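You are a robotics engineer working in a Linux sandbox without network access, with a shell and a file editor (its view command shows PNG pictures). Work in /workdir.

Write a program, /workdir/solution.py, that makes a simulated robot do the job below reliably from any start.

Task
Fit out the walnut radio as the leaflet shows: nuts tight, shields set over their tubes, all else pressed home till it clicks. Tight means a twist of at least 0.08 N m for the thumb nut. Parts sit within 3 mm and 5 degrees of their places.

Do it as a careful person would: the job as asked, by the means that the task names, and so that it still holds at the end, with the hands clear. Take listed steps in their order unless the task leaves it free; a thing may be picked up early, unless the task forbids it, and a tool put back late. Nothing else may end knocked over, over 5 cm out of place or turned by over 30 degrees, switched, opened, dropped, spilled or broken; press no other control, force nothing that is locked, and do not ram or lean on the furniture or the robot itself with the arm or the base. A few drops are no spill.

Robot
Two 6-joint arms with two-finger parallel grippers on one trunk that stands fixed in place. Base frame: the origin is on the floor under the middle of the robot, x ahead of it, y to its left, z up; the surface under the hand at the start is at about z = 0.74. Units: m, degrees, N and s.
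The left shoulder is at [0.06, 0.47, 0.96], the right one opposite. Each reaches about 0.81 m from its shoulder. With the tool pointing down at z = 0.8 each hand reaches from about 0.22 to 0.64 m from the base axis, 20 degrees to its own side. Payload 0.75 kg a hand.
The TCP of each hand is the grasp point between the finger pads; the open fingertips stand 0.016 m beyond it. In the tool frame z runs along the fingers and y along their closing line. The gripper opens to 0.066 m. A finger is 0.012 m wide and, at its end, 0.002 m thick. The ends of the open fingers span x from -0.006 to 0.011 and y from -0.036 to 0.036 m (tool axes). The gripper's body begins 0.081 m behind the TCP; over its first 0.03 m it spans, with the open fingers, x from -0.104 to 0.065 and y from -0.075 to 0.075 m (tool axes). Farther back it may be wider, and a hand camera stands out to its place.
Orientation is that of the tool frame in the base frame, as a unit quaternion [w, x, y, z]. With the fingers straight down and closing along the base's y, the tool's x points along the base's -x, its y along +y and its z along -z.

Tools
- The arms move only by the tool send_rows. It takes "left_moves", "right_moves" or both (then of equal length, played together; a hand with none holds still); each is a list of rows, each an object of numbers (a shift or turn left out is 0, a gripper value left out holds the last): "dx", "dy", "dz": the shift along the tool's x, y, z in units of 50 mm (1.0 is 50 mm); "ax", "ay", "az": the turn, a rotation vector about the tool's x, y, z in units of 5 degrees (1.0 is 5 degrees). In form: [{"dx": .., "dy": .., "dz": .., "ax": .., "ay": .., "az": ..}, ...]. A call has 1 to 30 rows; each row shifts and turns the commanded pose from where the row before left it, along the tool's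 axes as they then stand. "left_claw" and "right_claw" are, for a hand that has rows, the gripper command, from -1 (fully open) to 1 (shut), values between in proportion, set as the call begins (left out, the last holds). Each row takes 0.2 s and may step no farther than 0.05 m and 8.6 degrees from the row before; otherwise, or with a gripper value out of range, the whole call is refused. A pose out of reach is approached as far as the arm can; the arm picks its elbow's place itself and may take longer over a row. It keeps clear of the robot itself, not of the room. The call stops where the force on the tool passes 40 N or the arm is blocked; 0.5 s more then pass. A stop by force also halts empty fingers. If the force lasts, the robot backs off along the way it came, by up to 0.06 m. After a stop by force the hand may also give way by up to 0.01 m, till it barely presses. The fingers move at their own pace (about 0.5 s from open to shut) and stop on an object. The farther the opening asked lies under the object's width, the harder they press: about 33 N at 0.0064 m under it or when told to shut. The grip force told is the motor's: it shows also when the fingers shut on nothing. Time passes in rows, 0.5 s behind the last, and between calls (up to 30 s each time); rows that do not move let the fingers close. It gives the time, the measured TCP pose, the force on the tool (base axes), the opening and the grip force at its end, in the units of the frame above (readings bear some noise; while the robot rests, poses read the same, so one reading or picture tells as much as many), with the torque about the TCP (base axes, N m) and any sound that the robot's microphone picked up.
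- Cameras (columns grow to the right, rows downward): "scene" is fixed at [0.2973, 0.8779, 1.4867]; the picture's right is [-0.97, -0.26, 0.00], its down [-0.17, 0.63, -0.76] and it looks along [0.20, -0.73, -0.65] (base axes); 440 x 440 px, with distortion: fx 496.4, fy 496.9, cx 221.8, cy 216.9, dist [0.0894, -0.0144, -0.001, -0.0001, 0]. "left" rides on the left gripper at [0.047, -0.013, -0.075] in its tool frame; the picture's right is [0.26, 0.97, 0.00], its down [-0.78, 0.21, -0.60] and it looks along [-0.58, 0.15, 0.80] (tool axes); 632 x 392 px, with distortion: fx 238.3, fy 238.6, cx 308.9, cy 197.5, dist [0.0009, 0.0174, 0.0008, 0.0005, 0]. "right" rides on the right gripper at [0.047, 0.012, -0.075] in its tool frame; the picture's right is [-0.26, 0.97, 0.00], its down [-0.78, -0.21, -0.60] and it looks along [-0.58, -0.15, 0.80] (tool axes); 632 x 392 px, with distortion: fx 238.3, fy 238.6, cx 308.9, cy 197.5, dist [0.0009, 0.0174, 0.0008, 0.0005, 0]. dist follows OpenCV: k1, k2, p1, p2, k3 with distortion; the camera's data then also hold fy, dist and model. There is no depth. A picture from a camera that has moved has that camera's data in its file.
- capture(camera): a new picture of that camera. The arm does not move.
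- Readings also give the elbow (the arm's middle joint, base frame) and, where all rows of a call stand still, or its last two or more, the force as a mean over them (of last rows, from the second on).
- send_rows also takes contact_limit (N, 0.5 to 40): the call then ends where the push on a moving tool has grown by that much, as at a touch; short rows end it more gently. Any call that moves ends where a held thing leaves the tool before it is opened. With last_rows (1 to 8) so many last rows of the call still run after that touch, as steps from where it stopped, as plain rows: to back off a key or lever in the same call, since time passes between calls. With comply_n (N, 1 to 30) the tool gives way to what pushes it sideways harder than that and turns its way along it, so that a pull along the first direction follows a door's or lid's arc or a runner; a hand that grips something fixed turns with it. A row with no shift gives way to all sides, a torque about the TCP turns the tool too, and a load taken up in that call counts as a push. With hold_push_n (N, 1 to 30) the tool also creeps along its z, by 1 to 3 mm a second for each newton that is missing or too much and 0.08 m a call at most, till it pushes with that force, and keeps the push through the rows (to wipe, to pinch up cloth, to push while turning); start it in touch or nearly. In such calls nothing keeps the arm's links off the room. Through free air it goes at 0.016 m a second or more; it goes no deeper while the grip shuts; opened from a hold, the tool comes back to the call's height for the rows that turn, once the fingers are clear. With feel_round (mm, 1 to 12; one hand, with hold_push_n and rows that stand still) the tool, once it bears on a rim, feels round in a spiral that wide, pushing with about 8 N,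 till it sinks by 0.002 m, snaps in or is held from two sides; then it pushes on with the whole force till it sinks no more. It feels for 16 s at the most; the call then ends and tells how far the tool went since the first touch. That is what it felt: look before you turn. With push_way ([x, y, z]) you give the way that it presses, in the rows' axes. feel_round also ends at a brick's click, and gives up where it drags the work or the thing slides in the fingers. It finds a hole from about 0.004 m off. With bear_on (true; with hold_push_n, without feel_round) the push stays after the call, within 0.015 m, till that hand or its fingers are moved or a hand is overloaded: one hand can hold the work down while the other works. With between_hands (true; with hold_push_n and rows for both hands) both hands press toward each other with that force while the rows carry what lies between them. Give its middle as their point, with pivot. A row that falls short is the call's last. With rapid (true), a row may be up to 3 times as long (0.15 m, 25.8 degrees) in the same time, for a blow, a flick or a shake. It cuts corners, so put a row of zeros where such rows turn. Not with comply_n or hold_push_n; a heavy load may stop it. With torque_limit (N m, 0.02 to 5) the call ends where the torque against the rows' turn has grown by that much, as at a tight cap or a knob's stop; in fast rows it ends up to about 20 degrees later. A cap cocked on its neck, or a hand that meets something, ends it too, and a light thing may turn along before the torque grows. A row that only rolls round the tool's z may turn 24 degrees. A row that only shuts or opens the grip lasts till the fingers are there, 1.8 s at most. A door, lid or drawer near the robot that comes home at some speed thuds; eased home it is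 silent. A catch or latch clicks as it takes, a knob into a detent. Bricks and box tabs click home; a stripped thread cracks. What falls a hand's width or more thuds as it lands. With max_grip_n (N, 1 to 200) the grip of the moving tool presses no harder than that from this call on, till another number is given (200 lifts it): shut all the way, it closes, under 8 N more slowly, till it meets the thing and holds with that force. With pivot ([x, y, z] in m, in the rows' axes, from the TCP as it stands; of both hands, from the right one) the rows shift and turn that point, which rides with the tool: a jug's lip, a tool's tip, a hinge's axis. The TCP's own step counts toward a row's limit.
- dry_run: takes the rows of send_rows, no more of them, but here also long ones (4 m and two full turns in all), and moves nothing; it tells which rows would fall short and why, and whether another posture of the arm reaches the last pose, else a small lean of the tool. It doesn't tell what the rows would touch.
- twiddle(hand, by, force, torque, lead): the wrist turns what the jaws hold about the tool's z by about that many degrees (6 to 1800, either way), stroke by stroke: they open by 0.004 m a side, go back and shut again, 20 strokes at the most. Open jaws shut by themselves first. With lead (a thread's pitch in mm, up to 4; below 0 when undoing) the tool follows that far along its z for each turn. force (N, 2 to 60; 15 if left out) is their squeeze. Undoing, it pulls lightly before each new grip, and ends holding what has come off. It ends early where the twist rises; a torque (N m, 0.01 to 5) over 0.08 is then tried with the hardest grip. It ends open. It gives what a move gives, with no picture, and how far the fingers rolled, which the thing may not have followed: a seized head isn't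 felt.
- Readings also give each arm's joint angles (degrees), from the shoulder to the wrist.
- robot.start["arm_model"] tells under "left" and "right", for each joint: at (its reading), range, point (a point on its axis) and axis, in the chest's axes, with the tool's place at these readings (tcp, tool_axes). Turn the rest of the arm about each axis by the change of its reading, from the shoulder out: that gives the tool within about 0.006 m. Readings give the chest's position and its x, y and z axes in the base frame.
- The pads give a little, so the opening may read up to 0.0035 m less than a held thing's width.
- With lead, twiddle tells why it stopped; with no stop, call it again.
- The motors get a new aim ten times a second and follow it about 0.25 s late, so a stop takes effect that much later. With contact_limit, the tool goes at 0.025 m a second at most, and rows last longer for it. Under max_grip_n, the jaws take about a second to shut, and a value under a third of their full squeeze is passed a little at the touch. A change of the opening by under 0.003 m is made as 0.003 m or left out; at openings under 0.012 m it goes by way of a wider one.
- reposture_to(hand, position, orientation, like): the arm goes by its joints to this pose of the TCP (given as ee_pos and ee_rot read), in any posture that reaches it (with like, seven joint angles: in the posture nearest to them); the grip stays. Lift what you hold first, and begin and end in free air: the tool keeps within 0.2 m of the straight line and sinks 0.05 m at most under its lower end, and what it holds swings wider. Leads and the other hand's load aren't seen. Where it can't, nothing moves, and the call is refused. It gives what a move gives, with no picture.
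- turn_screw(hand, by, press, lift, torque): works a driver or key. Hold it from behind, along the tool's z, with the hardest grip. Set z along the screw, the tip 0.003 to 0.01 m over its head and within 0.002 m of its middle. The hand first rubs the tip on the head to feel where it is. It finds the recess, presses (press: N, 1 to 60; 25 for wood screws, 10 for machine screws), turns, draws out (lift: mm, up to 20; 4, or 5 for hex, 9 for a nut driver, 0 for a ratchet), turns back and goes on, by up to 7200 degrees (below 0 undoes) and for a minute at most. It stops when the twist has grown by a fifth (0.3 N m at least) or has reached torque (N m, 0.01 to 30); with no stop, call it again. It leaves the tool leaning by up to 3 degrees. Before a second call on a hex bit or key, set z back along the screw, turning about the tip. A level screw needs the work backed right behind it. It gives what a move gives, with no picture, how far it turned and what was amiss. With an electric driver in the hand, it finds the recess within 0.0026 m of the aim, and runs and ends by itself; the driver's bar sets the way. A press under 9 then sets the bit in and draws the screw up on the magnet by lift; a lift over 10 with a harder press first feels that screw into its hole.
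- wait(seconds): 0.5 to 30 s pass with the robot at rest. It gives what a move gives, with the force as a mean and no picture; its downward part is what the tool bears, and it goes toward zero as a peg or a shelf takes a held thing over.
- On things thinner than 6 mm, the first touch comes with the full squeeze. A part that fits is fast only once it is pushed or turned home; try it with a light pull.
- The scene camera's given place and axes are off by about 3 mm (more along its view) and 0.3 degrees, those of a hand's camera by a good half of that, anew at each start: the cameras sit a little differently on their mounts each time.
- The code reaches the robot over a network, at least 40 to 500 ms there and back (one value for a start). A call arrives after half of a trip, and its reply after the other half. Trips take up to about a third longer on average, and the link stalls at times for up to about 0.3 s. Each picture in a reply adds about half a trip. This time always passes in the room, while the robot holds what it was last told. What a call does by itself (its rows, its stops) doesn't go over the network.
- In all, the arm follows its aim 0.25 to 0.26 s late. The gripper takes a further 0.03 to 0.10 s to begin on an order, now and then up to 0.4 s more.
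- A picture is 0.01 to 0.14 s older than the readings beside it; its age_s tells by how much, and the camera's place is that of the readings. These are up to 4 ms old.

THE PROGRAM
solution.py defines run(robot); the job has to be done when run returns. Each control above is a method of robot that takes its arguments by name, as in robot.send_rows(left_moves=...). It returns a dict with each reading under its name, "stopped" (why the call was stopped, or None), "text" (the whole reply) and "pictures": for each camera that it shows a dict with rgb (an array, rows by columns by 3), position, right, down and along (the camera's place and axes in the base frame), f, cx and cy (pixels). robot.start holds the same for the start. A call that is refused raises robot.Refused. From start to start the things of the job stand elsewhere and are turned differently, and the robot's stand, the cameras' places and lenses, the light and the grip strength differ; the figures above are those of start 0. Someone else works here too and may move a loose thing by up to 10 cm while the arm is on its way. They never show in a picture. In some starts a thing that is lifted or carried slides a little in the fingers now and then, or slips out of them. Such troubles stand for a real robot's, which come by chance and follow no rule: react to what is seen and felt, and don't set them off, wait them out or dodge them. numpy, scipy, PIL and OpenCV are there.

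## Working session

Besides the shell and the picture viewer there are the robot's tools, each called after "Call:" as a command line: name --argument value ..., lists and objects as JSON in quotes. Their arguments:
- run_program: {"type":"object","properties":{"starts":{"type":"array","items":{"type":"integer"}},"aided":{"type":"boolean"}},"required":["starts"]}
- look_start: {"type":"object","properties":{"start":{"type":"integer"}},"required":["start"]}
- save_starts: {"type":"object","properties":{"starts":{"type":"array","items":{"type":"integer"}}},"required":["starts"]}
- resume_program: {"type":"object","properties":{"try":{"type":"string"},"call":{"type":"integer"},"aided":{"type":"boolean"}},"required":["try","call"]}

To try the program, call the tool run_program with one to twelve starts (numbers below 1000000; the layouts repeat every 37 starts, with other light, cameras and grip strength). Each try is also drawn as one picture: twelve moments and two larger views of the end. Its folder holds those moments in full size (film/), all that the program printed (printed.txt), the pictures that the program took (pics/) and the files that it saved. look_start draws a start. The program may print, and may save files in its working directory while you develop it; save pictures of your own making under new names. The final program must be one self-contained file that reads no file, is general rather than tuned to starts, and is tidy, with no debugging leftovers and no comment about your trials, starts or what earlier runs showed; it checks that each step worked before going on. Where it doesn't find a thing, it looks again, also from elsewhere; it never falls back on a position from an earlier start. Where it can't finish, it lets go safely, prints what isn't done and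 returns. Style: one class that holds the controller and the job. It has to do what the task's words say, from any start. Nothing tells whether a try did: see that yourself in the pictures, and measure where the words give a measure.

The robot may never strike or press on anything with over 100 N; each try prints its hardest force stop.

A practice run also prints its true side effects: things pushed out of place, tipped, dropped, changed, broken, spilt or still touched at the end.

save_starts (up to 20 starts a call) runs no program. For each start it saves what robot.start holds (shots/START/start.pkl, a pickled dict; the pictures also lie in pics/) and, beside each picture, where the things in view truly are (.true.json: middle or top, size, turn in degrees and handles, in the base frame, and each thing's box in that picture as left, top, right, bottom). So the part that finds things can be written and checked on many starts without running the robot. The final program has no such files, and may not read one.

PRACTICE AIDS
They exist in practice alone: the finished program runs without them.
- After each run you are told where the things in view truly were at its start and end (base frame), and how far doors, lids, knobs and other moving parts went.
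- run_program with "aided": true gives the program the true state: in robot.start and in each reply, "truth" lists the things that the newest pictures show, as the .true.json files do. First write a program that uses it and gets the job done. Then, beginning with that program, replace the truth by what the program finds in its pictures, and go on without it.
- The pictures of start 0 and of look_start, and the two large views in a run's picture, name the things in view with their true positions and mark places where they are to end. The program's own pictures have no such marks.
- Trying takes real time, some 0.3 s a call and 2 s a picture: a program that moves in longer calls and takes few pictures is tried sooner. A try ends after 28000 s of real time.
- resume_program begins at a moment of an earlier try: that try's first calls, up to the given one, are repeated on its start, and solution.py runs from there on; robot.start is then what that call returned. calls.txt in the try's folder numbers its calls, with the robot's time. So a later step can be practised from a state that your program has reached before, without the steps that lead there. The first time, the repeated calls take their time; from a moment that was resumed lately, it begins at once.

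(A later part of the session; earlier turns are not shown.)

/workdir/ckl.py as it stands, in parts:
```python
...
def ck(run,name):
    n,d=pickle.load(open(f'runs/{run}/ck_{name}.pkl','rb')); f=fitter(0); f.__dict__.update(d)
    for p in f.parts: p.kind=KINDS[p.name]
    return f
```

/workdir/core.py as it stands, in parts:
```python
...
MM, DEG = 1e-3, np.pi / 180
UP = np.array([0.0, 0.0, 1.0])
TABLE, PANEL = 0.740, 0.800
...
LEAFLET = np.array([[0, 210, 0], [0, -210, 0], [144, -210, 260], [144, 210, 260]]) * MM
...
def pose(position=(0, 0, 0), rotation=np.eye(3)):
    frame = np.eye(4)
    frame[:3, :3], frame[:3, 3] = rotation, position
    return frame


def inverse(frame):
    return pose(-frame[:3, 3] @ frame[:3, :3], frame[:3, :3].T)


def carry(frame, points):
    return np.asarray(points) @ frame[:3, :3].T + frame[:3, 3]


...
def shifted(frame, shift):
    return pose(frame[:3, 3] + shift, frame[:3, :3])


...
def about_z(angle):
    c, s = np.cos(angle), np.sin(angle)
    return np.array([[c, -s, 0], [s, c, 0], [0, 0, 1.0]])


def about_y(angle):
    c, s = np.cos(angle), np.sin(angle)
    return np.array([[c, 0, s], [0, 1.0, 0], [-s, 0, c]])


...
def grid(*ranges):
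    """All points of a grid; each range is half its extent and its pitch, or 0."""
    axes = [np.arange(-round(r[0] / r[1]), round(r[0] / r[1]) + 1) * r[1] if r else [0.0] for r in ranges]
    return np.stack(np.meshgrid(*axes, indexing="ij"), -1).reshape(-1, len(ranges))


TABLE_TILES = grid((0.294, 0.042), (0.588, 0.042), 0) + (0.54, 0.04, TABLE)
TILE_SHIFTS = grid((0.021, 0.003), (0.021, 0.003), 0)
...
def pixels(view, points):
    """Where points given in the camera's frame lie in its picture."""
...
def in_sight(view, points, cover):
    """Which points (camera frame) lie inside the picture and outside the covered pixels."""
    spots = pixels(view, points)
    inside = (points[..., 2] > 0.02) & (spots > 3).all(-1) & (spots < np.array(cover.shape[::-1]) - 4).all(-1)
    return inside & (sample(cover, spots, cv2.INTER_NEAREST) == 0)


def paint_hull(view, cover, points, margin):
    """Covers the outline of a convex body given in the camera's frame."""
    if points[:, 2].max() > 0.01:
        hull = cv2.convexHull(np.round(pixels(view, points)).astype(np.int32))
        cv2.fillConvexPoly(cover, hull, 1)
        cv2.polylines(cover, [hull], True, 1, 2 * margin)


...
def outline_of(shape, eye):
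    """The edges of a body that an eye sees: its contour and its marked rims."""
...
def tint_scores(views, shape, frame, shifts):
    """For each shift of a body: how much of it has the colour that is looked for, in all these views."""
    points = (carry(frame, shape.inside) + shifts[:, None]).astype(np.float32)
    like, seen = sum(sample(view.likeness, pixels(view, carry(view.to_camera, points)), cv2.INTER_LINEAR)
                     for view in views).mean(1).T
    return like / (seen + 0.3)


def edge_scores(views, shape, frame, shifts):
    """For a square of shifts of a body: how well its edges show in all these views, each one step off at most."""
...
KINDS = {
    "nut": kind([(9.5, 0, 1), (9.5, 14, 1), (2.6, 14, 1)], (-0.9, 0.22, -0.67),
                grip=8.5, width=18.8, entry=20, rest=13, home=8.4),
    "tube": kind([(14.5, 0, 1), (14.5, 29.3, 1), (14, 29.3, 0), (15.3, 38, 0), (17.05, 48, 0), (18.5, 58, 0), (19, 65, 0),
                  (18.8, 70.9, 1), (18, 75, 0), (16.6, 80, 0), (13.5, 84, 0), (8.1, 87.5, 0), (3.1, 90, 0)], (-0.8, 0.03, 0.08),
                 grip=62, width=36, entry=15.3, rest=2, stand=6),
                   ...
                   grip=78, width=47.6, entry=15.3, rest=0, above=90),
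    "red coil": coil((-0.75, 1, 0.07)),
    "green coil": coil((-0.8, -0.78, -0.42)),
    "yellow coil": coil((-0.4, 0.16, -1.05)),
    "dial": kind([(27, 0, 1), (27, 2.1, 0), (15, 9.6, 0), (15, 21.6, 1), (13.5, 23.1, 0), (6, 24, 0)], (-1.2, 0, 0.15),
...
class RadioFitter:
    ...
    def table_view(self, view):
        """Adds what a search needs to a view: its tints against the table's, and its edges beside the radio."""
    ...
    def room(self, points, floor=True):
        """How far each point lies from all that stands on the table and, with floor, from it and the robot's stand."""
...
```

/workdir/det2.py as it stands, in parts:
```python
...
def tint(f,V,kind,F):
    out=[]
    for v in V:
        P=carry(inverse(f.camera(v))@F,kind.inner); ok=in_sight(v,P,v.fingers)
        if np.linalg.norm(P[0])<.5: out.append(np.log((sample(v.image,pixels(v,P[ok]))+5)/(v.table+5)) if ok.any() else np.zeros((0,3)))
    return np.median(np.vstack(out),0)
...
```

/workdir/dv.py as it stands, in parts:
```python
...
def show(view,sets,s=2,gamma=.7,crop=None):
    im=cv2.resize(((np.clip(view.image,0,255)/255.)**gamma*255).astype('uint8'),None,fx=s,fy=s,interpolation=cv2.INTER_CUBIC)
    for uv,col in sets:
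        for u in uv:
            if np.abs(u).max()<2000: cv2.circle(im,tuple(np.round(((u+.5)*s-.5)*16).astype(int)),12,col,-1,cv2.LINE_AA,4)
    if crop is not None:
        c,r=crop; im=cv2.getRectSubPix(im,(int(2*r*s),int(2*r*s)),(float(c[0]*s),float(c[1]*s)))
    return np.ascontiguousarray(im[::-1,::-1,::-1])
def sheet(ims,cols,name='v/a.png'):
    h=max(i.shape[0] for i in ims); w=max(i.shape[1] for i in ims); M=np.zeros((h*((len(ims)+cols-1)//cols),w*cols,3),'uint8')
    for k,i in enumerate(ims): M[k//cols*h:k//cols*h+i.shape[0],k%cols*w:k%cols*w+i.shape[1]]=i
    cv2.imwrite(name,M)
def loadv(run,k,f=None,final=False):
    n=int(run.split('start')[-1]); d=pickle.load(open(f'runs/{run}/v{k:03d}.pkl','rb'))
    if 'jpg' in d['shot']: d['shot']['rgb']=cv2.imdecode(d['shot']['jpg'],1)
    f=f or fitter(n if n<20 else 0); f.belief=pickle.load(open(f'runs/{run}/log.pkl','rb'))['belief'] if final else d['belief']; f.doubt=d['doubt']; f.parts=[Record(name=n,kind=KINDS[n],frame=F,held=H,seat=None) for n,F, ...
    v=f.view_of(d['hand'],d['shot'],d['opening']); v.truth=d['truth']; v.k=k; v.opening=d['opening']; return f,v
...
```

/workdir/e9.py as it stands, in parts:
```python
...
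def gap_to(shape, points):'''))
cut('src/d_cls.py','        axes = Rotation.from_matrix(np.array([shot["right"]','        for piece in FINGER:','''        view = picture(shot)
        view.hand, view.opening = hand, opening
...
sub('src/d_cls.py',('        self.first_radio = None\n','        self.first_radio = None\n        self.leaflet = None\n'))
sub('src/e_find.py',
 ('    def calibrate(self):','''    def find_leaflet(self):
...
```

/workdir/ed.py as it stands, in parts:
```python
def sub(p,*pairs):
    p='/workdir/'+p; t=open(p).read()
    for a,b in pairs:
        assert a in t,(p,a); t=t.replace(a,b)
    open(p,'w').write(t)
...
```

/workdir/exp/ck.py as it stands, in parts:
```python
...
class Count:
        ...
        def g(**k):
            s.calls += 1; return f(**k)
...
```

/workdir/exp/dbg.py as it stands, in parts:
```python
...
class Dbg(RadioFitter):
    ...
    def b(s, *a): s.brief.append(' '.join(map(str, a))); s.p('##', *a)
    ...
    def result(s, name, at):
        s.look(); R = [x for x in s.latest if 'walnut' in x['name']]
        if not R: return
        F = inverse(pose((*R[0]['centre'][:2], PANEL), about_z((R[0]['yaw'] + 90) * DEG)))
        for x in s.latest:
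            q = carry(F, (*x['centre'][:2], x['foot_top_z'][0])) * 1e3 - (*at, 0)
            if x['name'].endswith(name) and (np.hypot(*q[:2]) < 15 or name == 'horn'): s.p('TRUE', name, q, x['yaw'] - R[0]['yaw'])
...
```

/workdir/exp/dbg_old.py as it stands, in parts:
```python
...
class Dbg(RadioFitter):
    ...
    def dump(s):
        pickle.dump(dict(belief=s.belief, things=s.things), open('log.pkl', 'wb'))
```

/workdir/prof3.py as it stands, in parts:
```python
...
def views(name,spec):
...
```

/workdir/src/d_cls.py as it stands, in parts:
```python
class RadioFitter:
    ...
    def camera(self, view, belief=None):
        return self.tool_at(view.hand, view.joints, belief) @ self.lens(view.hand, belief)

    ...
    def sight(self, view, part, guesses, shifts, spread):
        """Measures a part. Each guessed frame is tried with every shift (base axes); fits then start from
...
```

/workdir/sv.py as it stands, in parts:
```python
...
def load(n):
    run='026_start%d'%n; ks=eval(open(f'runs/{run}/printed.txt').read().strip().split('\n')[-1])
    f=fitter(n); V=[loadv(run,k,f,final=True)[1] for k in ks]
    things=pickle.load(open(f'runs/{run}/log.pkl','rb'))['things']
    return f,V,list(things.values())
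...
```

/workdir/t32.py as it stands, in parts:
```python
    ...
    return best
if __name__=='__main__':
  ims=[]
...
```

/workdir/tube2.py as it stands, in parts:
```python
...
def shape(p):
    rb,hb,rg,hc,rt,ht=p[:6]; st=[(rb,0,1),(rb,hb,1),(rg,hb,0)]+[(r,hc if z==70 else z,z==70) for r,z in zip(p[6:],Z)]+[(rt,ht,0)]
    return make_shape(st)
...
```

```bash
cd /workdir && cat ckl.py; cat > t37.py <<'E'
from dv import *
import sys,time
def lying(kind): return pose((-kind.shape.height/2,0,kind.width/2),about_y(88*DEG))
def search(f,views,kind,rests):
    spread = np.r_[0.45, 0.1 + 0.2 * np.abs(kind.tint[1:])]
    for view in views:
        likeness = np.exp(-0.5 * (((view.tints - kind.tint) / spread) ** 2).sum(2))
        view.likeness = np.dstack([likeness * view.beside[..., 2], view.beside[..., 2]]).astype(np.float32)
    shifts, found = TILE_SHIFTS, []
    for tile in TABLE_TILES:
        near = sorted([view for view in views if np.linalg.norm(carry(view.to_camera, tile)) < 0.55],key=lambda v:np.linalg.norm(carry(v.to_camera, tile)))
        for rest in rests:
            frame = shifted(rest,tile)
            if near and tint_scores(near, kind.shape, frame, shifts[::8]).max() > 0.2:
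                scores = np.sqrt(tint_scores(near, kind.shape, frame, shifts)) * edge_scores(near, kind.shape, frame, shifts)
                found.append((scores.max(), shifted(frame, shifts[scores.argmax()])))
    return found
if __name__=='__main__':
    run=sys.argv[1]; a=int(sys.argv[2]); views=[]; f=None
    truth={}
    for k in range(a,a+12):
        f,v=loadv(run,k,f); f.parts=[]; f.load=None; views.append(f.table_view(v))
        for x in v.truth: truth[x['name'],round(x['centre'][0],2),round(x['centre'][1],2)]=x
    out={}
    for name in ['red coil','green coil','yellow coil','tube','shield']:
        kind=KINDS[name]; t=time.time()
        print(name,'truth',[(x['centre'],x.get('tilt')) for x in truth.values() if x['name'].endswith(name)])
        r=search(f,views,kind,[pose(rotation=about_z(y*DEG))@lying(kind) for y in range(0,360,20)]); got=[]
        for sc,F in sorted(r,key=lambda c:-c[0]):
            c=carry(F,kind.shape.middle)
            if len(got)<6 and sc>.12 and f.room(carry(F,kind.shape.inside)).min()>0 and all(np.linalg.norm(c[:2]-g[1][:2])>.03 for g in got): got.append((sc,c,F))
        print('  ',len(r),'%.0fs'%(time.time()-t),' '.join('%.2f(%.3f,%.3f,%.0f)'%(g[0],*g[1][:2],np.degrees(np.arctan2(g[2][1,2],g[2][0,2]))) for g in got)); out[name]=got
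    pickle.dump(out,open(f'ly_{run}.pkl','wb'))
E
export OMP_NUM_THREADS=1 OPENBLAS_NUM_THREADS=1; (python3 t37.py 041_start0 65 > o1.txt & python3 t37.py 041_start3 67 > o2.txt; wait); cat o1.txt o2.txt
```

```text
from dv import *
def ck(run,name):
    n,d=pickle.load(open(f'runs/{run}/ck_{name}.pkl','rb')); f=fitter(0); f.__dict__.update(d)
    for p in f.parts: p.kind=KINDS[p.name]
    return f
red coil truth [([0.604, 0.452, 0.757], 88)]
   57 5s 0.31(0.600,0.460,160)
green coil truth [([0.382, 0.45, 0.757], 88)]
   65 5s 0.28(0.384,0.451,-160)
yellow coil truth [([0.525, 0.438, 0.771], 0)]
   68 5s 0.13(0.537,0.457,-140)
tube truth [([0.432, 0.362, 0.791], 0), ([0.502, 0.359, 0.791], 0), ([0.21, 0.157, 0.757], 86), ([0.499, 0.29, 0.791], 0)]
   2540 43s 0.18(0.756,-0.071,-80) 0.17(0.225,0.130,40) 0.16(0.636,-0.128,-140) 0.15(0.522,0.283,160) 0.15(0.837,-0.149,-160) 0.15(0.597,0.400,180)
shield truth [([0.601, 0.252, 0.763], 90), ([0.591, 0.408, 0.764], 90)]
   7127 111s 0.30(0.591,0.409,0) 0.23(0.600,0.256,-20) 0.22(0.765,0.202,80) 0.20(0.771,0.304,-100) 0.20(0.690,0.145,100) 0.20(0.429,0.214,80)
red coil truth [([0.687, 0.41, 0.757], 88)]
   75 5s 0.51(0.681,0.418,160)
green coil truth [([0.425, 0.45, 0.757], 88)]
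   66 5s 0.30(0.423,0.457,80)
yellow coil truth [([0.526, 0.458, 0.757], 88)]
   72 5s 0.33(0.519,0.463,100)
tube truth [([0.381, 0.321, 0.791], 0), ([0.488, 0.329, 0.767], 110), ([0.384, 0.25, 0.791], 0), ([0.454, 0.254, 0.791], 0)]
   2775 47s 0.21(0.492,0.334,0) 0.20(0.561,-0.155,-160) 0.16(0.609,0.493,140) 0.16(0.711,0.175,-40) 0.16(0.855,-0.161,-160) 0.16(0.744,0.034,80)
shield truth [([0.581, 0.386, 0.764], 90), ([0.623, 0.504, 0.764], 90)]
   7145 104s 0.30(0.615,0.505,140) 0.23(0.660,-0.200,-80) 0.22(0.717,0.160,60) 0.22(0.570,0.385,-60) 0.20(0.762,-0.236,-20) 0.19(0.645,-0.167,20)
```

```bash
cd /workdir && cat > t38.py <<'E'
from t37 import *
ims=[]
for run,a in (('041_start0',65),('041_start3',67)):
    views=[]; f=None
    for k in range(a,a+12):
        f,v=loadv(run,k,f); f.parts=[]; f.load=None; views.append(f.table_view(v))
    out=pickle.load(open(f'ly_{run}.pkl','rb'))
    for name,got in out.items():
        kind=KINDS[name]; search(f,views,kind,[]); res=[]
        for sc,c,F in got:
            near=[v for v in views if np.linalg.norm(carry(v.to_camera,c))<.55]; best=(0,)
            for flip in (0,180):
              for y in range(-12,13,4):
                for pitch in (0,20,-20) if name=='tube' else (0,):
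                    G=pose(c+(0,0,.010*(pitch!=0)))@pose(rotation=about_z((y+flip)*DEG))@pose(-c)@F
                    G=G@pose(kind.shape.middle)@pose(rotation=about_y(pitch*DEG))@pose(-kind.shape.middle)
                    t=tint_scores(near,kind.shape,G,TILE_SHIFTS); e=edge_scores(near,kind.shape,G,TILE_SHIFTS); s=np.sqrt(t)*e; i=s.argmax()
                    if s[i]>best[0]: best=(s[i],shifted(G,TILE_SHIFTS[i]),t[i],e[i],flip,pitch)
            c=carry(best[1],kind.shape.middle); res.append((best[0],c,best[1]))
            print(run,name,'%.2f -> %.2f t%.2f e%.2f'%(sc,best[0],best[2],best[3]),c,best[4:],'%.0f'%np.degrees(np.arctan2(best[1][1,2],best[1][0,2])))
        for sc,c,F in sorted(res,key=lambda r:-r[0])[:2 if name in('shield','tube') else 1]:
            vs=sorted([v for v in views if in_sight(v,carry(v.to_camera,c)[None],v.fingers)[0]],key=lambda v:np.linalg.norm(carry(v.to_camera,c)))
            for v in vs[:2]:
                G=v.to_camera@F; e=outline_of(kind.shape,inverse(G)[:3,3])[::2]
                im=show(v,[(pixels(v,carry(G,e[:,:3])),(0,255,255))],s=2,crop=(pixels(v,carry(v.to_camera,c)),65)); cv2.putText(im,'%.2f'%sc,(3,18),0,.6,(255,0,0),2); ims.append(im)
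sheet(ims,6)
E
python3 t38.py
```

```text
041_start0 red coil 0.31 -> 0.30 t0.45 e0.44 [0.6    0.46   0.7578] (0, 0) 164
041_start0 green coil 0.28 -> 0.30 t0.41 e0.47 [0.381  0.454  0.7578] (0, 0) -156
041_start0 yellow coil 0.13 -> 0.16 t0.37 e0.26 [0.528  0.454  0.7578] (180, 0) 52
041_start0 tube 0.18 -> 0.18 t0.43 e0.28 [ 0.756  -0.074   0.7596] (0, 0) -84
041_start0 tube 0.17 -> 0.18 t0.30 e0.34 [0.222  0.133  0.7596] (0, 0) 28
041_start0 tube 0.16 -> 0.18 t0.28 e0.34 [ 0.624  -0.113   0.7596] (0, 0) -136
041_start0 tube 0.15 -> 0.17 t0.54 e0.23 [0.525  0.283  0.7696] (0, -20) 160
041_start0 tube 0.15 -> 0.17 t0.49 e0.25 [ 0.84   -0.149   0.7596] (0, 0) -160
041_start0 tube 0.15 -> 0.17 t0.55 e0.23 [0.576  0.388  0.7696] (0, -20) -176
041_start0 shield 0.30 -> 0.32 t0.55 e0.42 [0.591  0.409  0.7655] (0, 0) -4
041_start0 shield 0.23 -> 0.25 t0.48 e0.36 [0.597  0.253  0.7655] (0, 0) -16
041_start0 shield 0.22 -> 0.25 t0.46 e0.37 [0.762  0.211  0.7655] (0, 0) 88
041_start0 shield 0.20 -> 0.23 t0.65 e0.28 [0.786  0.307  0.7655] (0, 0) -88
041_start0 shield 0.20 -> 0.20 t0.53 e0.28 [0.69   0.145  0.7655] (0, 0) 92
041_start0 shield 0.20 -> 0.22 t0.81 e0.25 [0.441  0.214  0.7655] (0, 0) 92
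041_start3 red coil 0.51 -> 0.51 t0.60 e0.66 [0.681  0.418  0.7578] (0, 0) 160
041_start3 green coil 0.30 -> 0.31 t0.41 e0.48 [0.423  0.457  0.7578] (0, 0) 76
041_start3 yellow coil 0.33 -> 0.34 t0.43 e0.53 [0.519  0.463  0.7578] (0, 0) 96
041_start3 tube 0.21 -> 0.37 t0.55 e0.51 [0.486  0.337  0.7696] (0, 20) 4
041_start3 tube 0.20 -> 0.21 t0.40 e0.34 [ 0.561  -0.155   0.7596] (0, 0) -156
041_start3 tube 0.16 -> 0.20 t0.49 e0.28 [0.597  0.493  0.7696] (0, -20) 152
041_start3 tube 0.16 -> 0.20 t0.56 e0.27 [0.72   0.175  0.7696] (180, -20) 128
041_start3 tube 0.16 -> 0.20 t0.49 e0.28 [ 0.861  -0.164   0.7696] (180, 20) 16
041_start3 tube 0.16 -> 0.17 t0.54 e0.22 [0.747  0.049  0.7596] (180, 0) -96
041_start3 shield 0.30 -> 0.30 t0.54 e0.41 [0.615  0.505  0.7655] (0, 0) 140
041_start3 shield 0.23 -> 0.23 t0.79 e0.26 [ 0.66   -0.2     0.7655] (0, 0) -80
041_start3 shield 0.22 -> 0.23 t0.49 e0.32 [0.705  0.16   0.7655] (0, 0) 56
041_start3 shield 0.22 -> 0.23 t0.42 e0.36 [0.573  0.388  0.7655] (180, 0) 116
041_start3 shield 0.20 -> 0.20 t0.82 e0.23 [ 0.756  -0.23    0.7655] (0, 0) -12
041_start3 shield 0.19 -> 0.21 t0.76 e0.24 [ 0.645  -0.17    0.7655] (0, 0) 16
```

View /workdir/v/a.png

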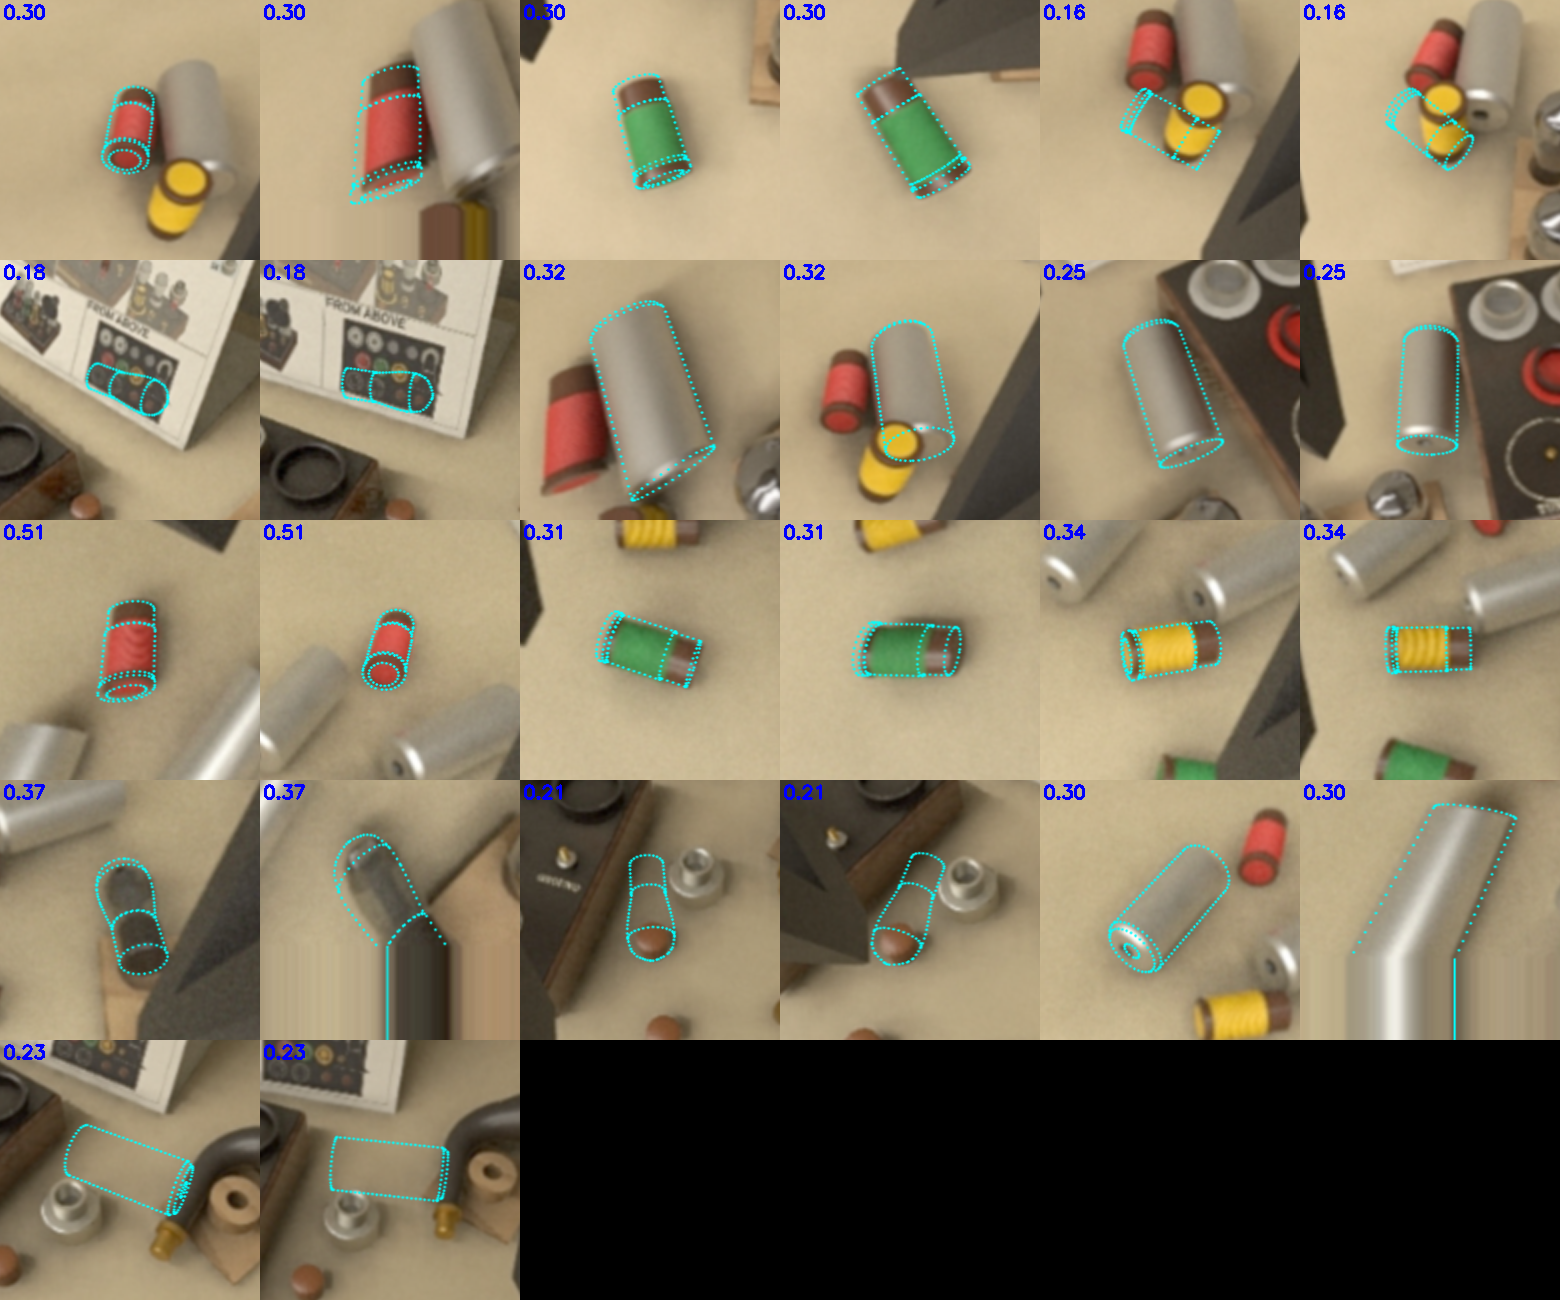

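```bash
cd /workdir && python3 - <<'E'
from ed import *
sub('src/d_cls.py',)
sub('src/e_find.py',)
E
cat ed.py; cat > t39.py <<'E'
from dv import *
from ckl import ck
import sys,time
from t37 import search
def lying(kind,centre,yaw,slope=0):
    axes=about_z(yaw)@about_y(88*DEG+slope)
    return pose(np.r_[centre[:2],TABLE+kind.width/2+0.3*kind.shape.height*abs(slope)]-axes@kind.shape.middle,axes)
def prep(run,a,n=12):
    views=[]; f=None; truth={}
    c=ck(run,'01')
    for k in range(a,a+n):
        f,v=loadv(run,k,f); views.append(v)
        for x in v.truth: truth[x['name'],round(x['centre'][0],2),round(x['centre'][1],2)]=x
    f.leaflet=c.leaflet; f.load=None; f.parts=[]
    for x in truth.values():
        name=[k for k in KINDS if x['name'].endswith(k)]
        if name and x.get('tilt',0)<5 and name[0]!='horn' and 'driver' not in x['name'] or 'driver' in x['name']:
            nm='driver' if 'driver' in x['name'] else name[0]
            f.parts.append(Record(name=nm,kind=KINDS[nm],frame=pose((*x['centre'][:2],x['foot_top_z'][0])),seat=None))
    for v in views:
        paint_hull(v,v.fingers,carry(inverse(f.camera(v))@f.leaflet,LEAFLET),4)
    return f,[f.table_view(v) for v in views],truth
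if __name__=='__main__':
  ims=[]
  for run,a in [(x.split(':')[0],int(x.split(':')[1])) for x in sys.argv[2:]]:
    f,views,truth=prep(run,a)
    for name in ['red coil','green coil','yellow coil','tube','shield']:
        kind=KINDS[name]; t=time.time(); tr=[(x['centre'],x.get('tilt')) for x in truth.values() if x['name'].endswith(name) and x.get('tilt',0)>20]
        if not tr: continue
        print(run,name,'truth',tr)
        r=search(f,views,kind,[shifted(lying(kind,np.zeros(3),y*DEG),-TABLE*UP) for y in range(0,180 if name=='shield' else 360,20)]); got=[]
        for sc,F in sorted(r,key=lambda c:-c[0]):
            c=carry(F,kind.shape.middle)
            if len(got)<5 and sc>.12 and f.room(carry(F,kind.shape.inside)).min()>0 and all(np.linalg.norm(c[:2]-g[1][:2])>.03 for g in got): got.append((sc,c,F))
        print('  ',len(r),'%.0fs'%(time.time()-t)); res=[]
        for sc,c,F in got:
            yaw=np.arctan2(F[1,2],F[0,2]); part=Record(name=name,kind=kind,frame=F,seat=None)
            vs=sorted([v for v in views if in_sight(v,carry(v.to_camera@F,kind.shape.inside),v.fingers).all()],key=lambda v:np.linalg.norm(carry(v.to_camera,c)))[:4]
            line=''
            for flip in (0,np.pi):
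              for slope in (0,20*DEG) if name=='tube' else (0,):
                fits=[f.sight(v,part,[lying(kind,c,yaw+flip+d*DEG,slope) for d in (-10,-5,0,5,10)],grid((.012,.0015),(.012,.0015),0),[2*MM,3*MM,3*MM,4*DEG,3*DEG,1e-4]) for v in vs]
                ev=sum(2*x.count-x.expected for x in fits); line+=' | %4d w%.2f'%(ev,np.mean([x.worth for x in fits] or [0]))
                if fits: res.append((ev,c,fits,vs,flip))
            print('    %.2f'%sc,c[:2],'%4.0f'%np.degrees(yaw),len(vs),line, 'TRUE' if any(np.linalg.norm(c[:2]-x[0][:2])<.025 for x in tr) else '')
        used=[]
        for ev,c,fits,vs,flip in sorted(res,key=lambda r:-r[0]):
            if len(used)<len(tr) and not any(c is u for u in used):
              used.append(c)
              for v,x in list(zip(vs,fits))[:2]:
                G=v.to_camera@x.frame; e=outline_of(kind.shape,inverse(G)[:3,3])[::3]
                im=show(v,[(pixels(v,carry(G,e[:,:3])),(0,255,255))],s=1.5,crop=(pixels(v,carry(v.to_camera,c)),65)); cv2.putText(im,'%d'%ev,(3,18),0,.6,(255,0,0),2); ims.append(im)
  sheet(ims,8,sys.argv[1])
E
export OMP_NUM_THREADS=1 OPENBLAS_NUM_THREADS=1; (python3 t39.py v/b.png 041_start0:65 041_start9:69 > o1.txt 2>&1 & python3 t39.py v/c.png 041_start3:67 041_start5:69 040_start50:107 > o2.txt 2>&1; wait); cat o1.txt o2.txt; python3 -c "
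import cv2,numpy as np
cv2.imwrite('v/a.png',np.vstack([cv2.imread('v/b.png'),cv2.imread('v/c.png')]))"
```

```text
def sub(p,*pairs):
    p='/workdir/'+p; t=open(p).read()
    for a,b in pairs:
        assert a in t,(p,a); t=t.replace(a,b)
    open(p,'w').write(t)
def cut(p,a,b,new):
    p='/workdir/'+p; t=open(p).read(); i=t.index(a); j=t.index(b,i) if b else len(t); open(p,'w').write(t[:i]+new+t[j:])
041_start0 red coil truth [([0.604, 0.452, 0.757], 88)]
   62 6s
    0.33 [0.6  0.46]  160 4  |  497 w1.05 |   45 w0.77 TRUE
041_start0 green coil truth [([0.382, 0.45, 0.757], 88)]
   65 5s
    0.29 [0.378 0.454] -160 3  |  467 w0.97 |   66 w0.64 TRUE
041_start0 tube truth [([0.21, 0.157, 0.757], 86)]
   2133 43s
    0.18 [0.228 0.121]   60 0  |    0 w0.00 |    0 w0.00 |    0 w0.00 |    0 w0.00 
    0.16 [0.582 0.4  ]  180 4  |  -98 w0.49 | -128 w0.43 | -295 w0.34 | -195 w0.38 
    0.14 [0.57  0.268]  -20 4  | -141 w0.42 | -162 w0.41 | -211 w0.43 | -126 w0.40 
    0.13 [0.225 0.157]  -40 0  |    0 w0.00 |    0 w0.00 |    0 w0.00 |    0 w0.00 TRUE
    0.13 [0.624 0.253]  -20 4  | -117 w0.43 |  -79 w0.49 |  -25 w0.52 | -148 w0.40 
041_start0 shield truth [([0.601, 0.252, 0.763], 90), ([0.591, 0.408, 0.764], 90)]
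   3528 48s
    0.38 [0.588 0.406]    0 4  |  423 w1.03 |  556 w1.06 TRUE
    0.21 [0.744 0.205]   80 0  |    0 w0.00 |    0 w0.00 
    0.20 [0.603 0.256]  160 4  |  569 w0.76 |  294 w0.71 TRUE
    0.20 [0.429 0.214]   80 3  |  -54 w0.57 | -275 w0.36 
    0.19 [ 0.774 -0.242]   80 4  | -275 w0.35 | -401 w0.29 
041_start9 red coil truth [([0.598, 0.492, 0.757], 88)]
   74 7s
    0.36 [0.597 0.493]  140 4  |  759 w1.10 |  230 w0.73 TRUE
041_start9 tube truth [([0.411, 0.457, 0.757], 86), ([0.525, 0.358, 0.768], 113)]
   2673 45s
    0.22 [0.408 0.454]   40 2  |  231 w1.02 |  111 w0.67 |   -3 w0.57 |  -66 w0.40 TRUE
    0.19 [ 0.606 -0.017] -100 0  |    0 w0.00 |    0 w0.00 |    0 w0.00 |    0 w0.00 
    0.18 [0.687 0.025] -100 0  |    0 w0.00 |    0 w0.00 |    0 w0.00 |    0 w0.00 
    0.17 [0.531 0.358]  -20 3  |  480 w1.10 |  402 w1.06 |   48 w0.66 | -130 w0.44 TRUE
    0.16 [0.651 0.13 ]  100 3  |  -82 w0.51 | -107 w0.34 | -195 w0.33 | -105 w0.44 
041_start3 red coil truth [([0.687, 0.41, 0.757], 88)]
   74 5s
    0.50 [0.684 0.418]  160 4  |  817 w1.21 |  118 w0.91 TRUE
041_start3 green coil truth [([0.425, 0.45, 0.757], 88)]
   66 5s
    0.30 [0.423 0.457]   80 3  |  309 w0.91 |   53 w0.61 TRUE
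041_start3 yellow coil truth [([0.526, 0.458, 0.757], 88)]
   71 4s
    0.34 [0.519 0.463]  100 3  |  331 w0.96 |   -2 w0.61 TRUE
041_start3 tube truth [([0.488, 0.329, 0.767], 110)]
   2156 47s
    0.22 [0.492 0.334]    0 4  |  482 w1.02 |  317 w0.93 |    2 w0.62 | -152 w0.44 TRUE
    0.16 [0.609 0.493]  140 4  |   -4 w0.49 |  -50 w0.40 |  -83 w0.45 |  -87 w0.44 
    0.15 [0.525 0.448]  -80 3  |   68 w0.63 |   68 w0.61 |   30 w0.64 |   91 w0.69 
    0.15 [ 0.759 -0.341] -160 4  | -220 w0.45 | -164 w0.48 | -398 w0.33 | -348 w0.36 
    0.15 [ 0.684 -0.329]  -20 4  |  -41 w0.53 |  -38 w0.52 |  101 w0.58 | -101 w0.44 
041_start3 shield truth [([0.581, 0.386, 0.764], 90), ([0.623, 0.504, 0.764], 90)]
   3436 47s
    0.30 [0.615 0.505]  140 4  |  640 w0.90 |  534 w0.88 TRUE
    0.20 [ 0.789 -0.233]  100 3  | -288 w0.32 | -386 w0.26 
    0.20 [ 0.654 -0.194]  100 4  |  -48 w0.56 | -121 w0.58 
    0.20 [0.564 0.385]  120 3  |  319 w0.73 |  118 w0.65 TRUE
    0.20 [0.594 0.4  ]  120 4  |  137 w0.60 |   74 w0.60 TRUE
041_start5 red coil truth [([0.69, 0.464, 0.757], 88)]
   86 4s
    0.40 [0.69  0.463]  140 4  |  621 w1.15 |  221 w0.94 TRUE
040_start50 shield truth [([0.825, 0.331, 0.764], 90)]
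   3509 41s
    0.27 [0.789 0.283]    0 4  | -164 w0.51 | -434 w0.38 
    0.23 [0.711 0.211]   80 0  |    0 w0.00 |    0 w0.00 
    0.19 [ 0.702 -0.311]  100 3  | -233 w0.54 | -206 w0.52 
    0.17 [ 0.633 -0.374]   80 4  | -343 w0.38 | -612 w0.21 
    0.15 [ 0.507 -0.167]    0 2  |  -74 w0.38 | -120 w0.36 
```

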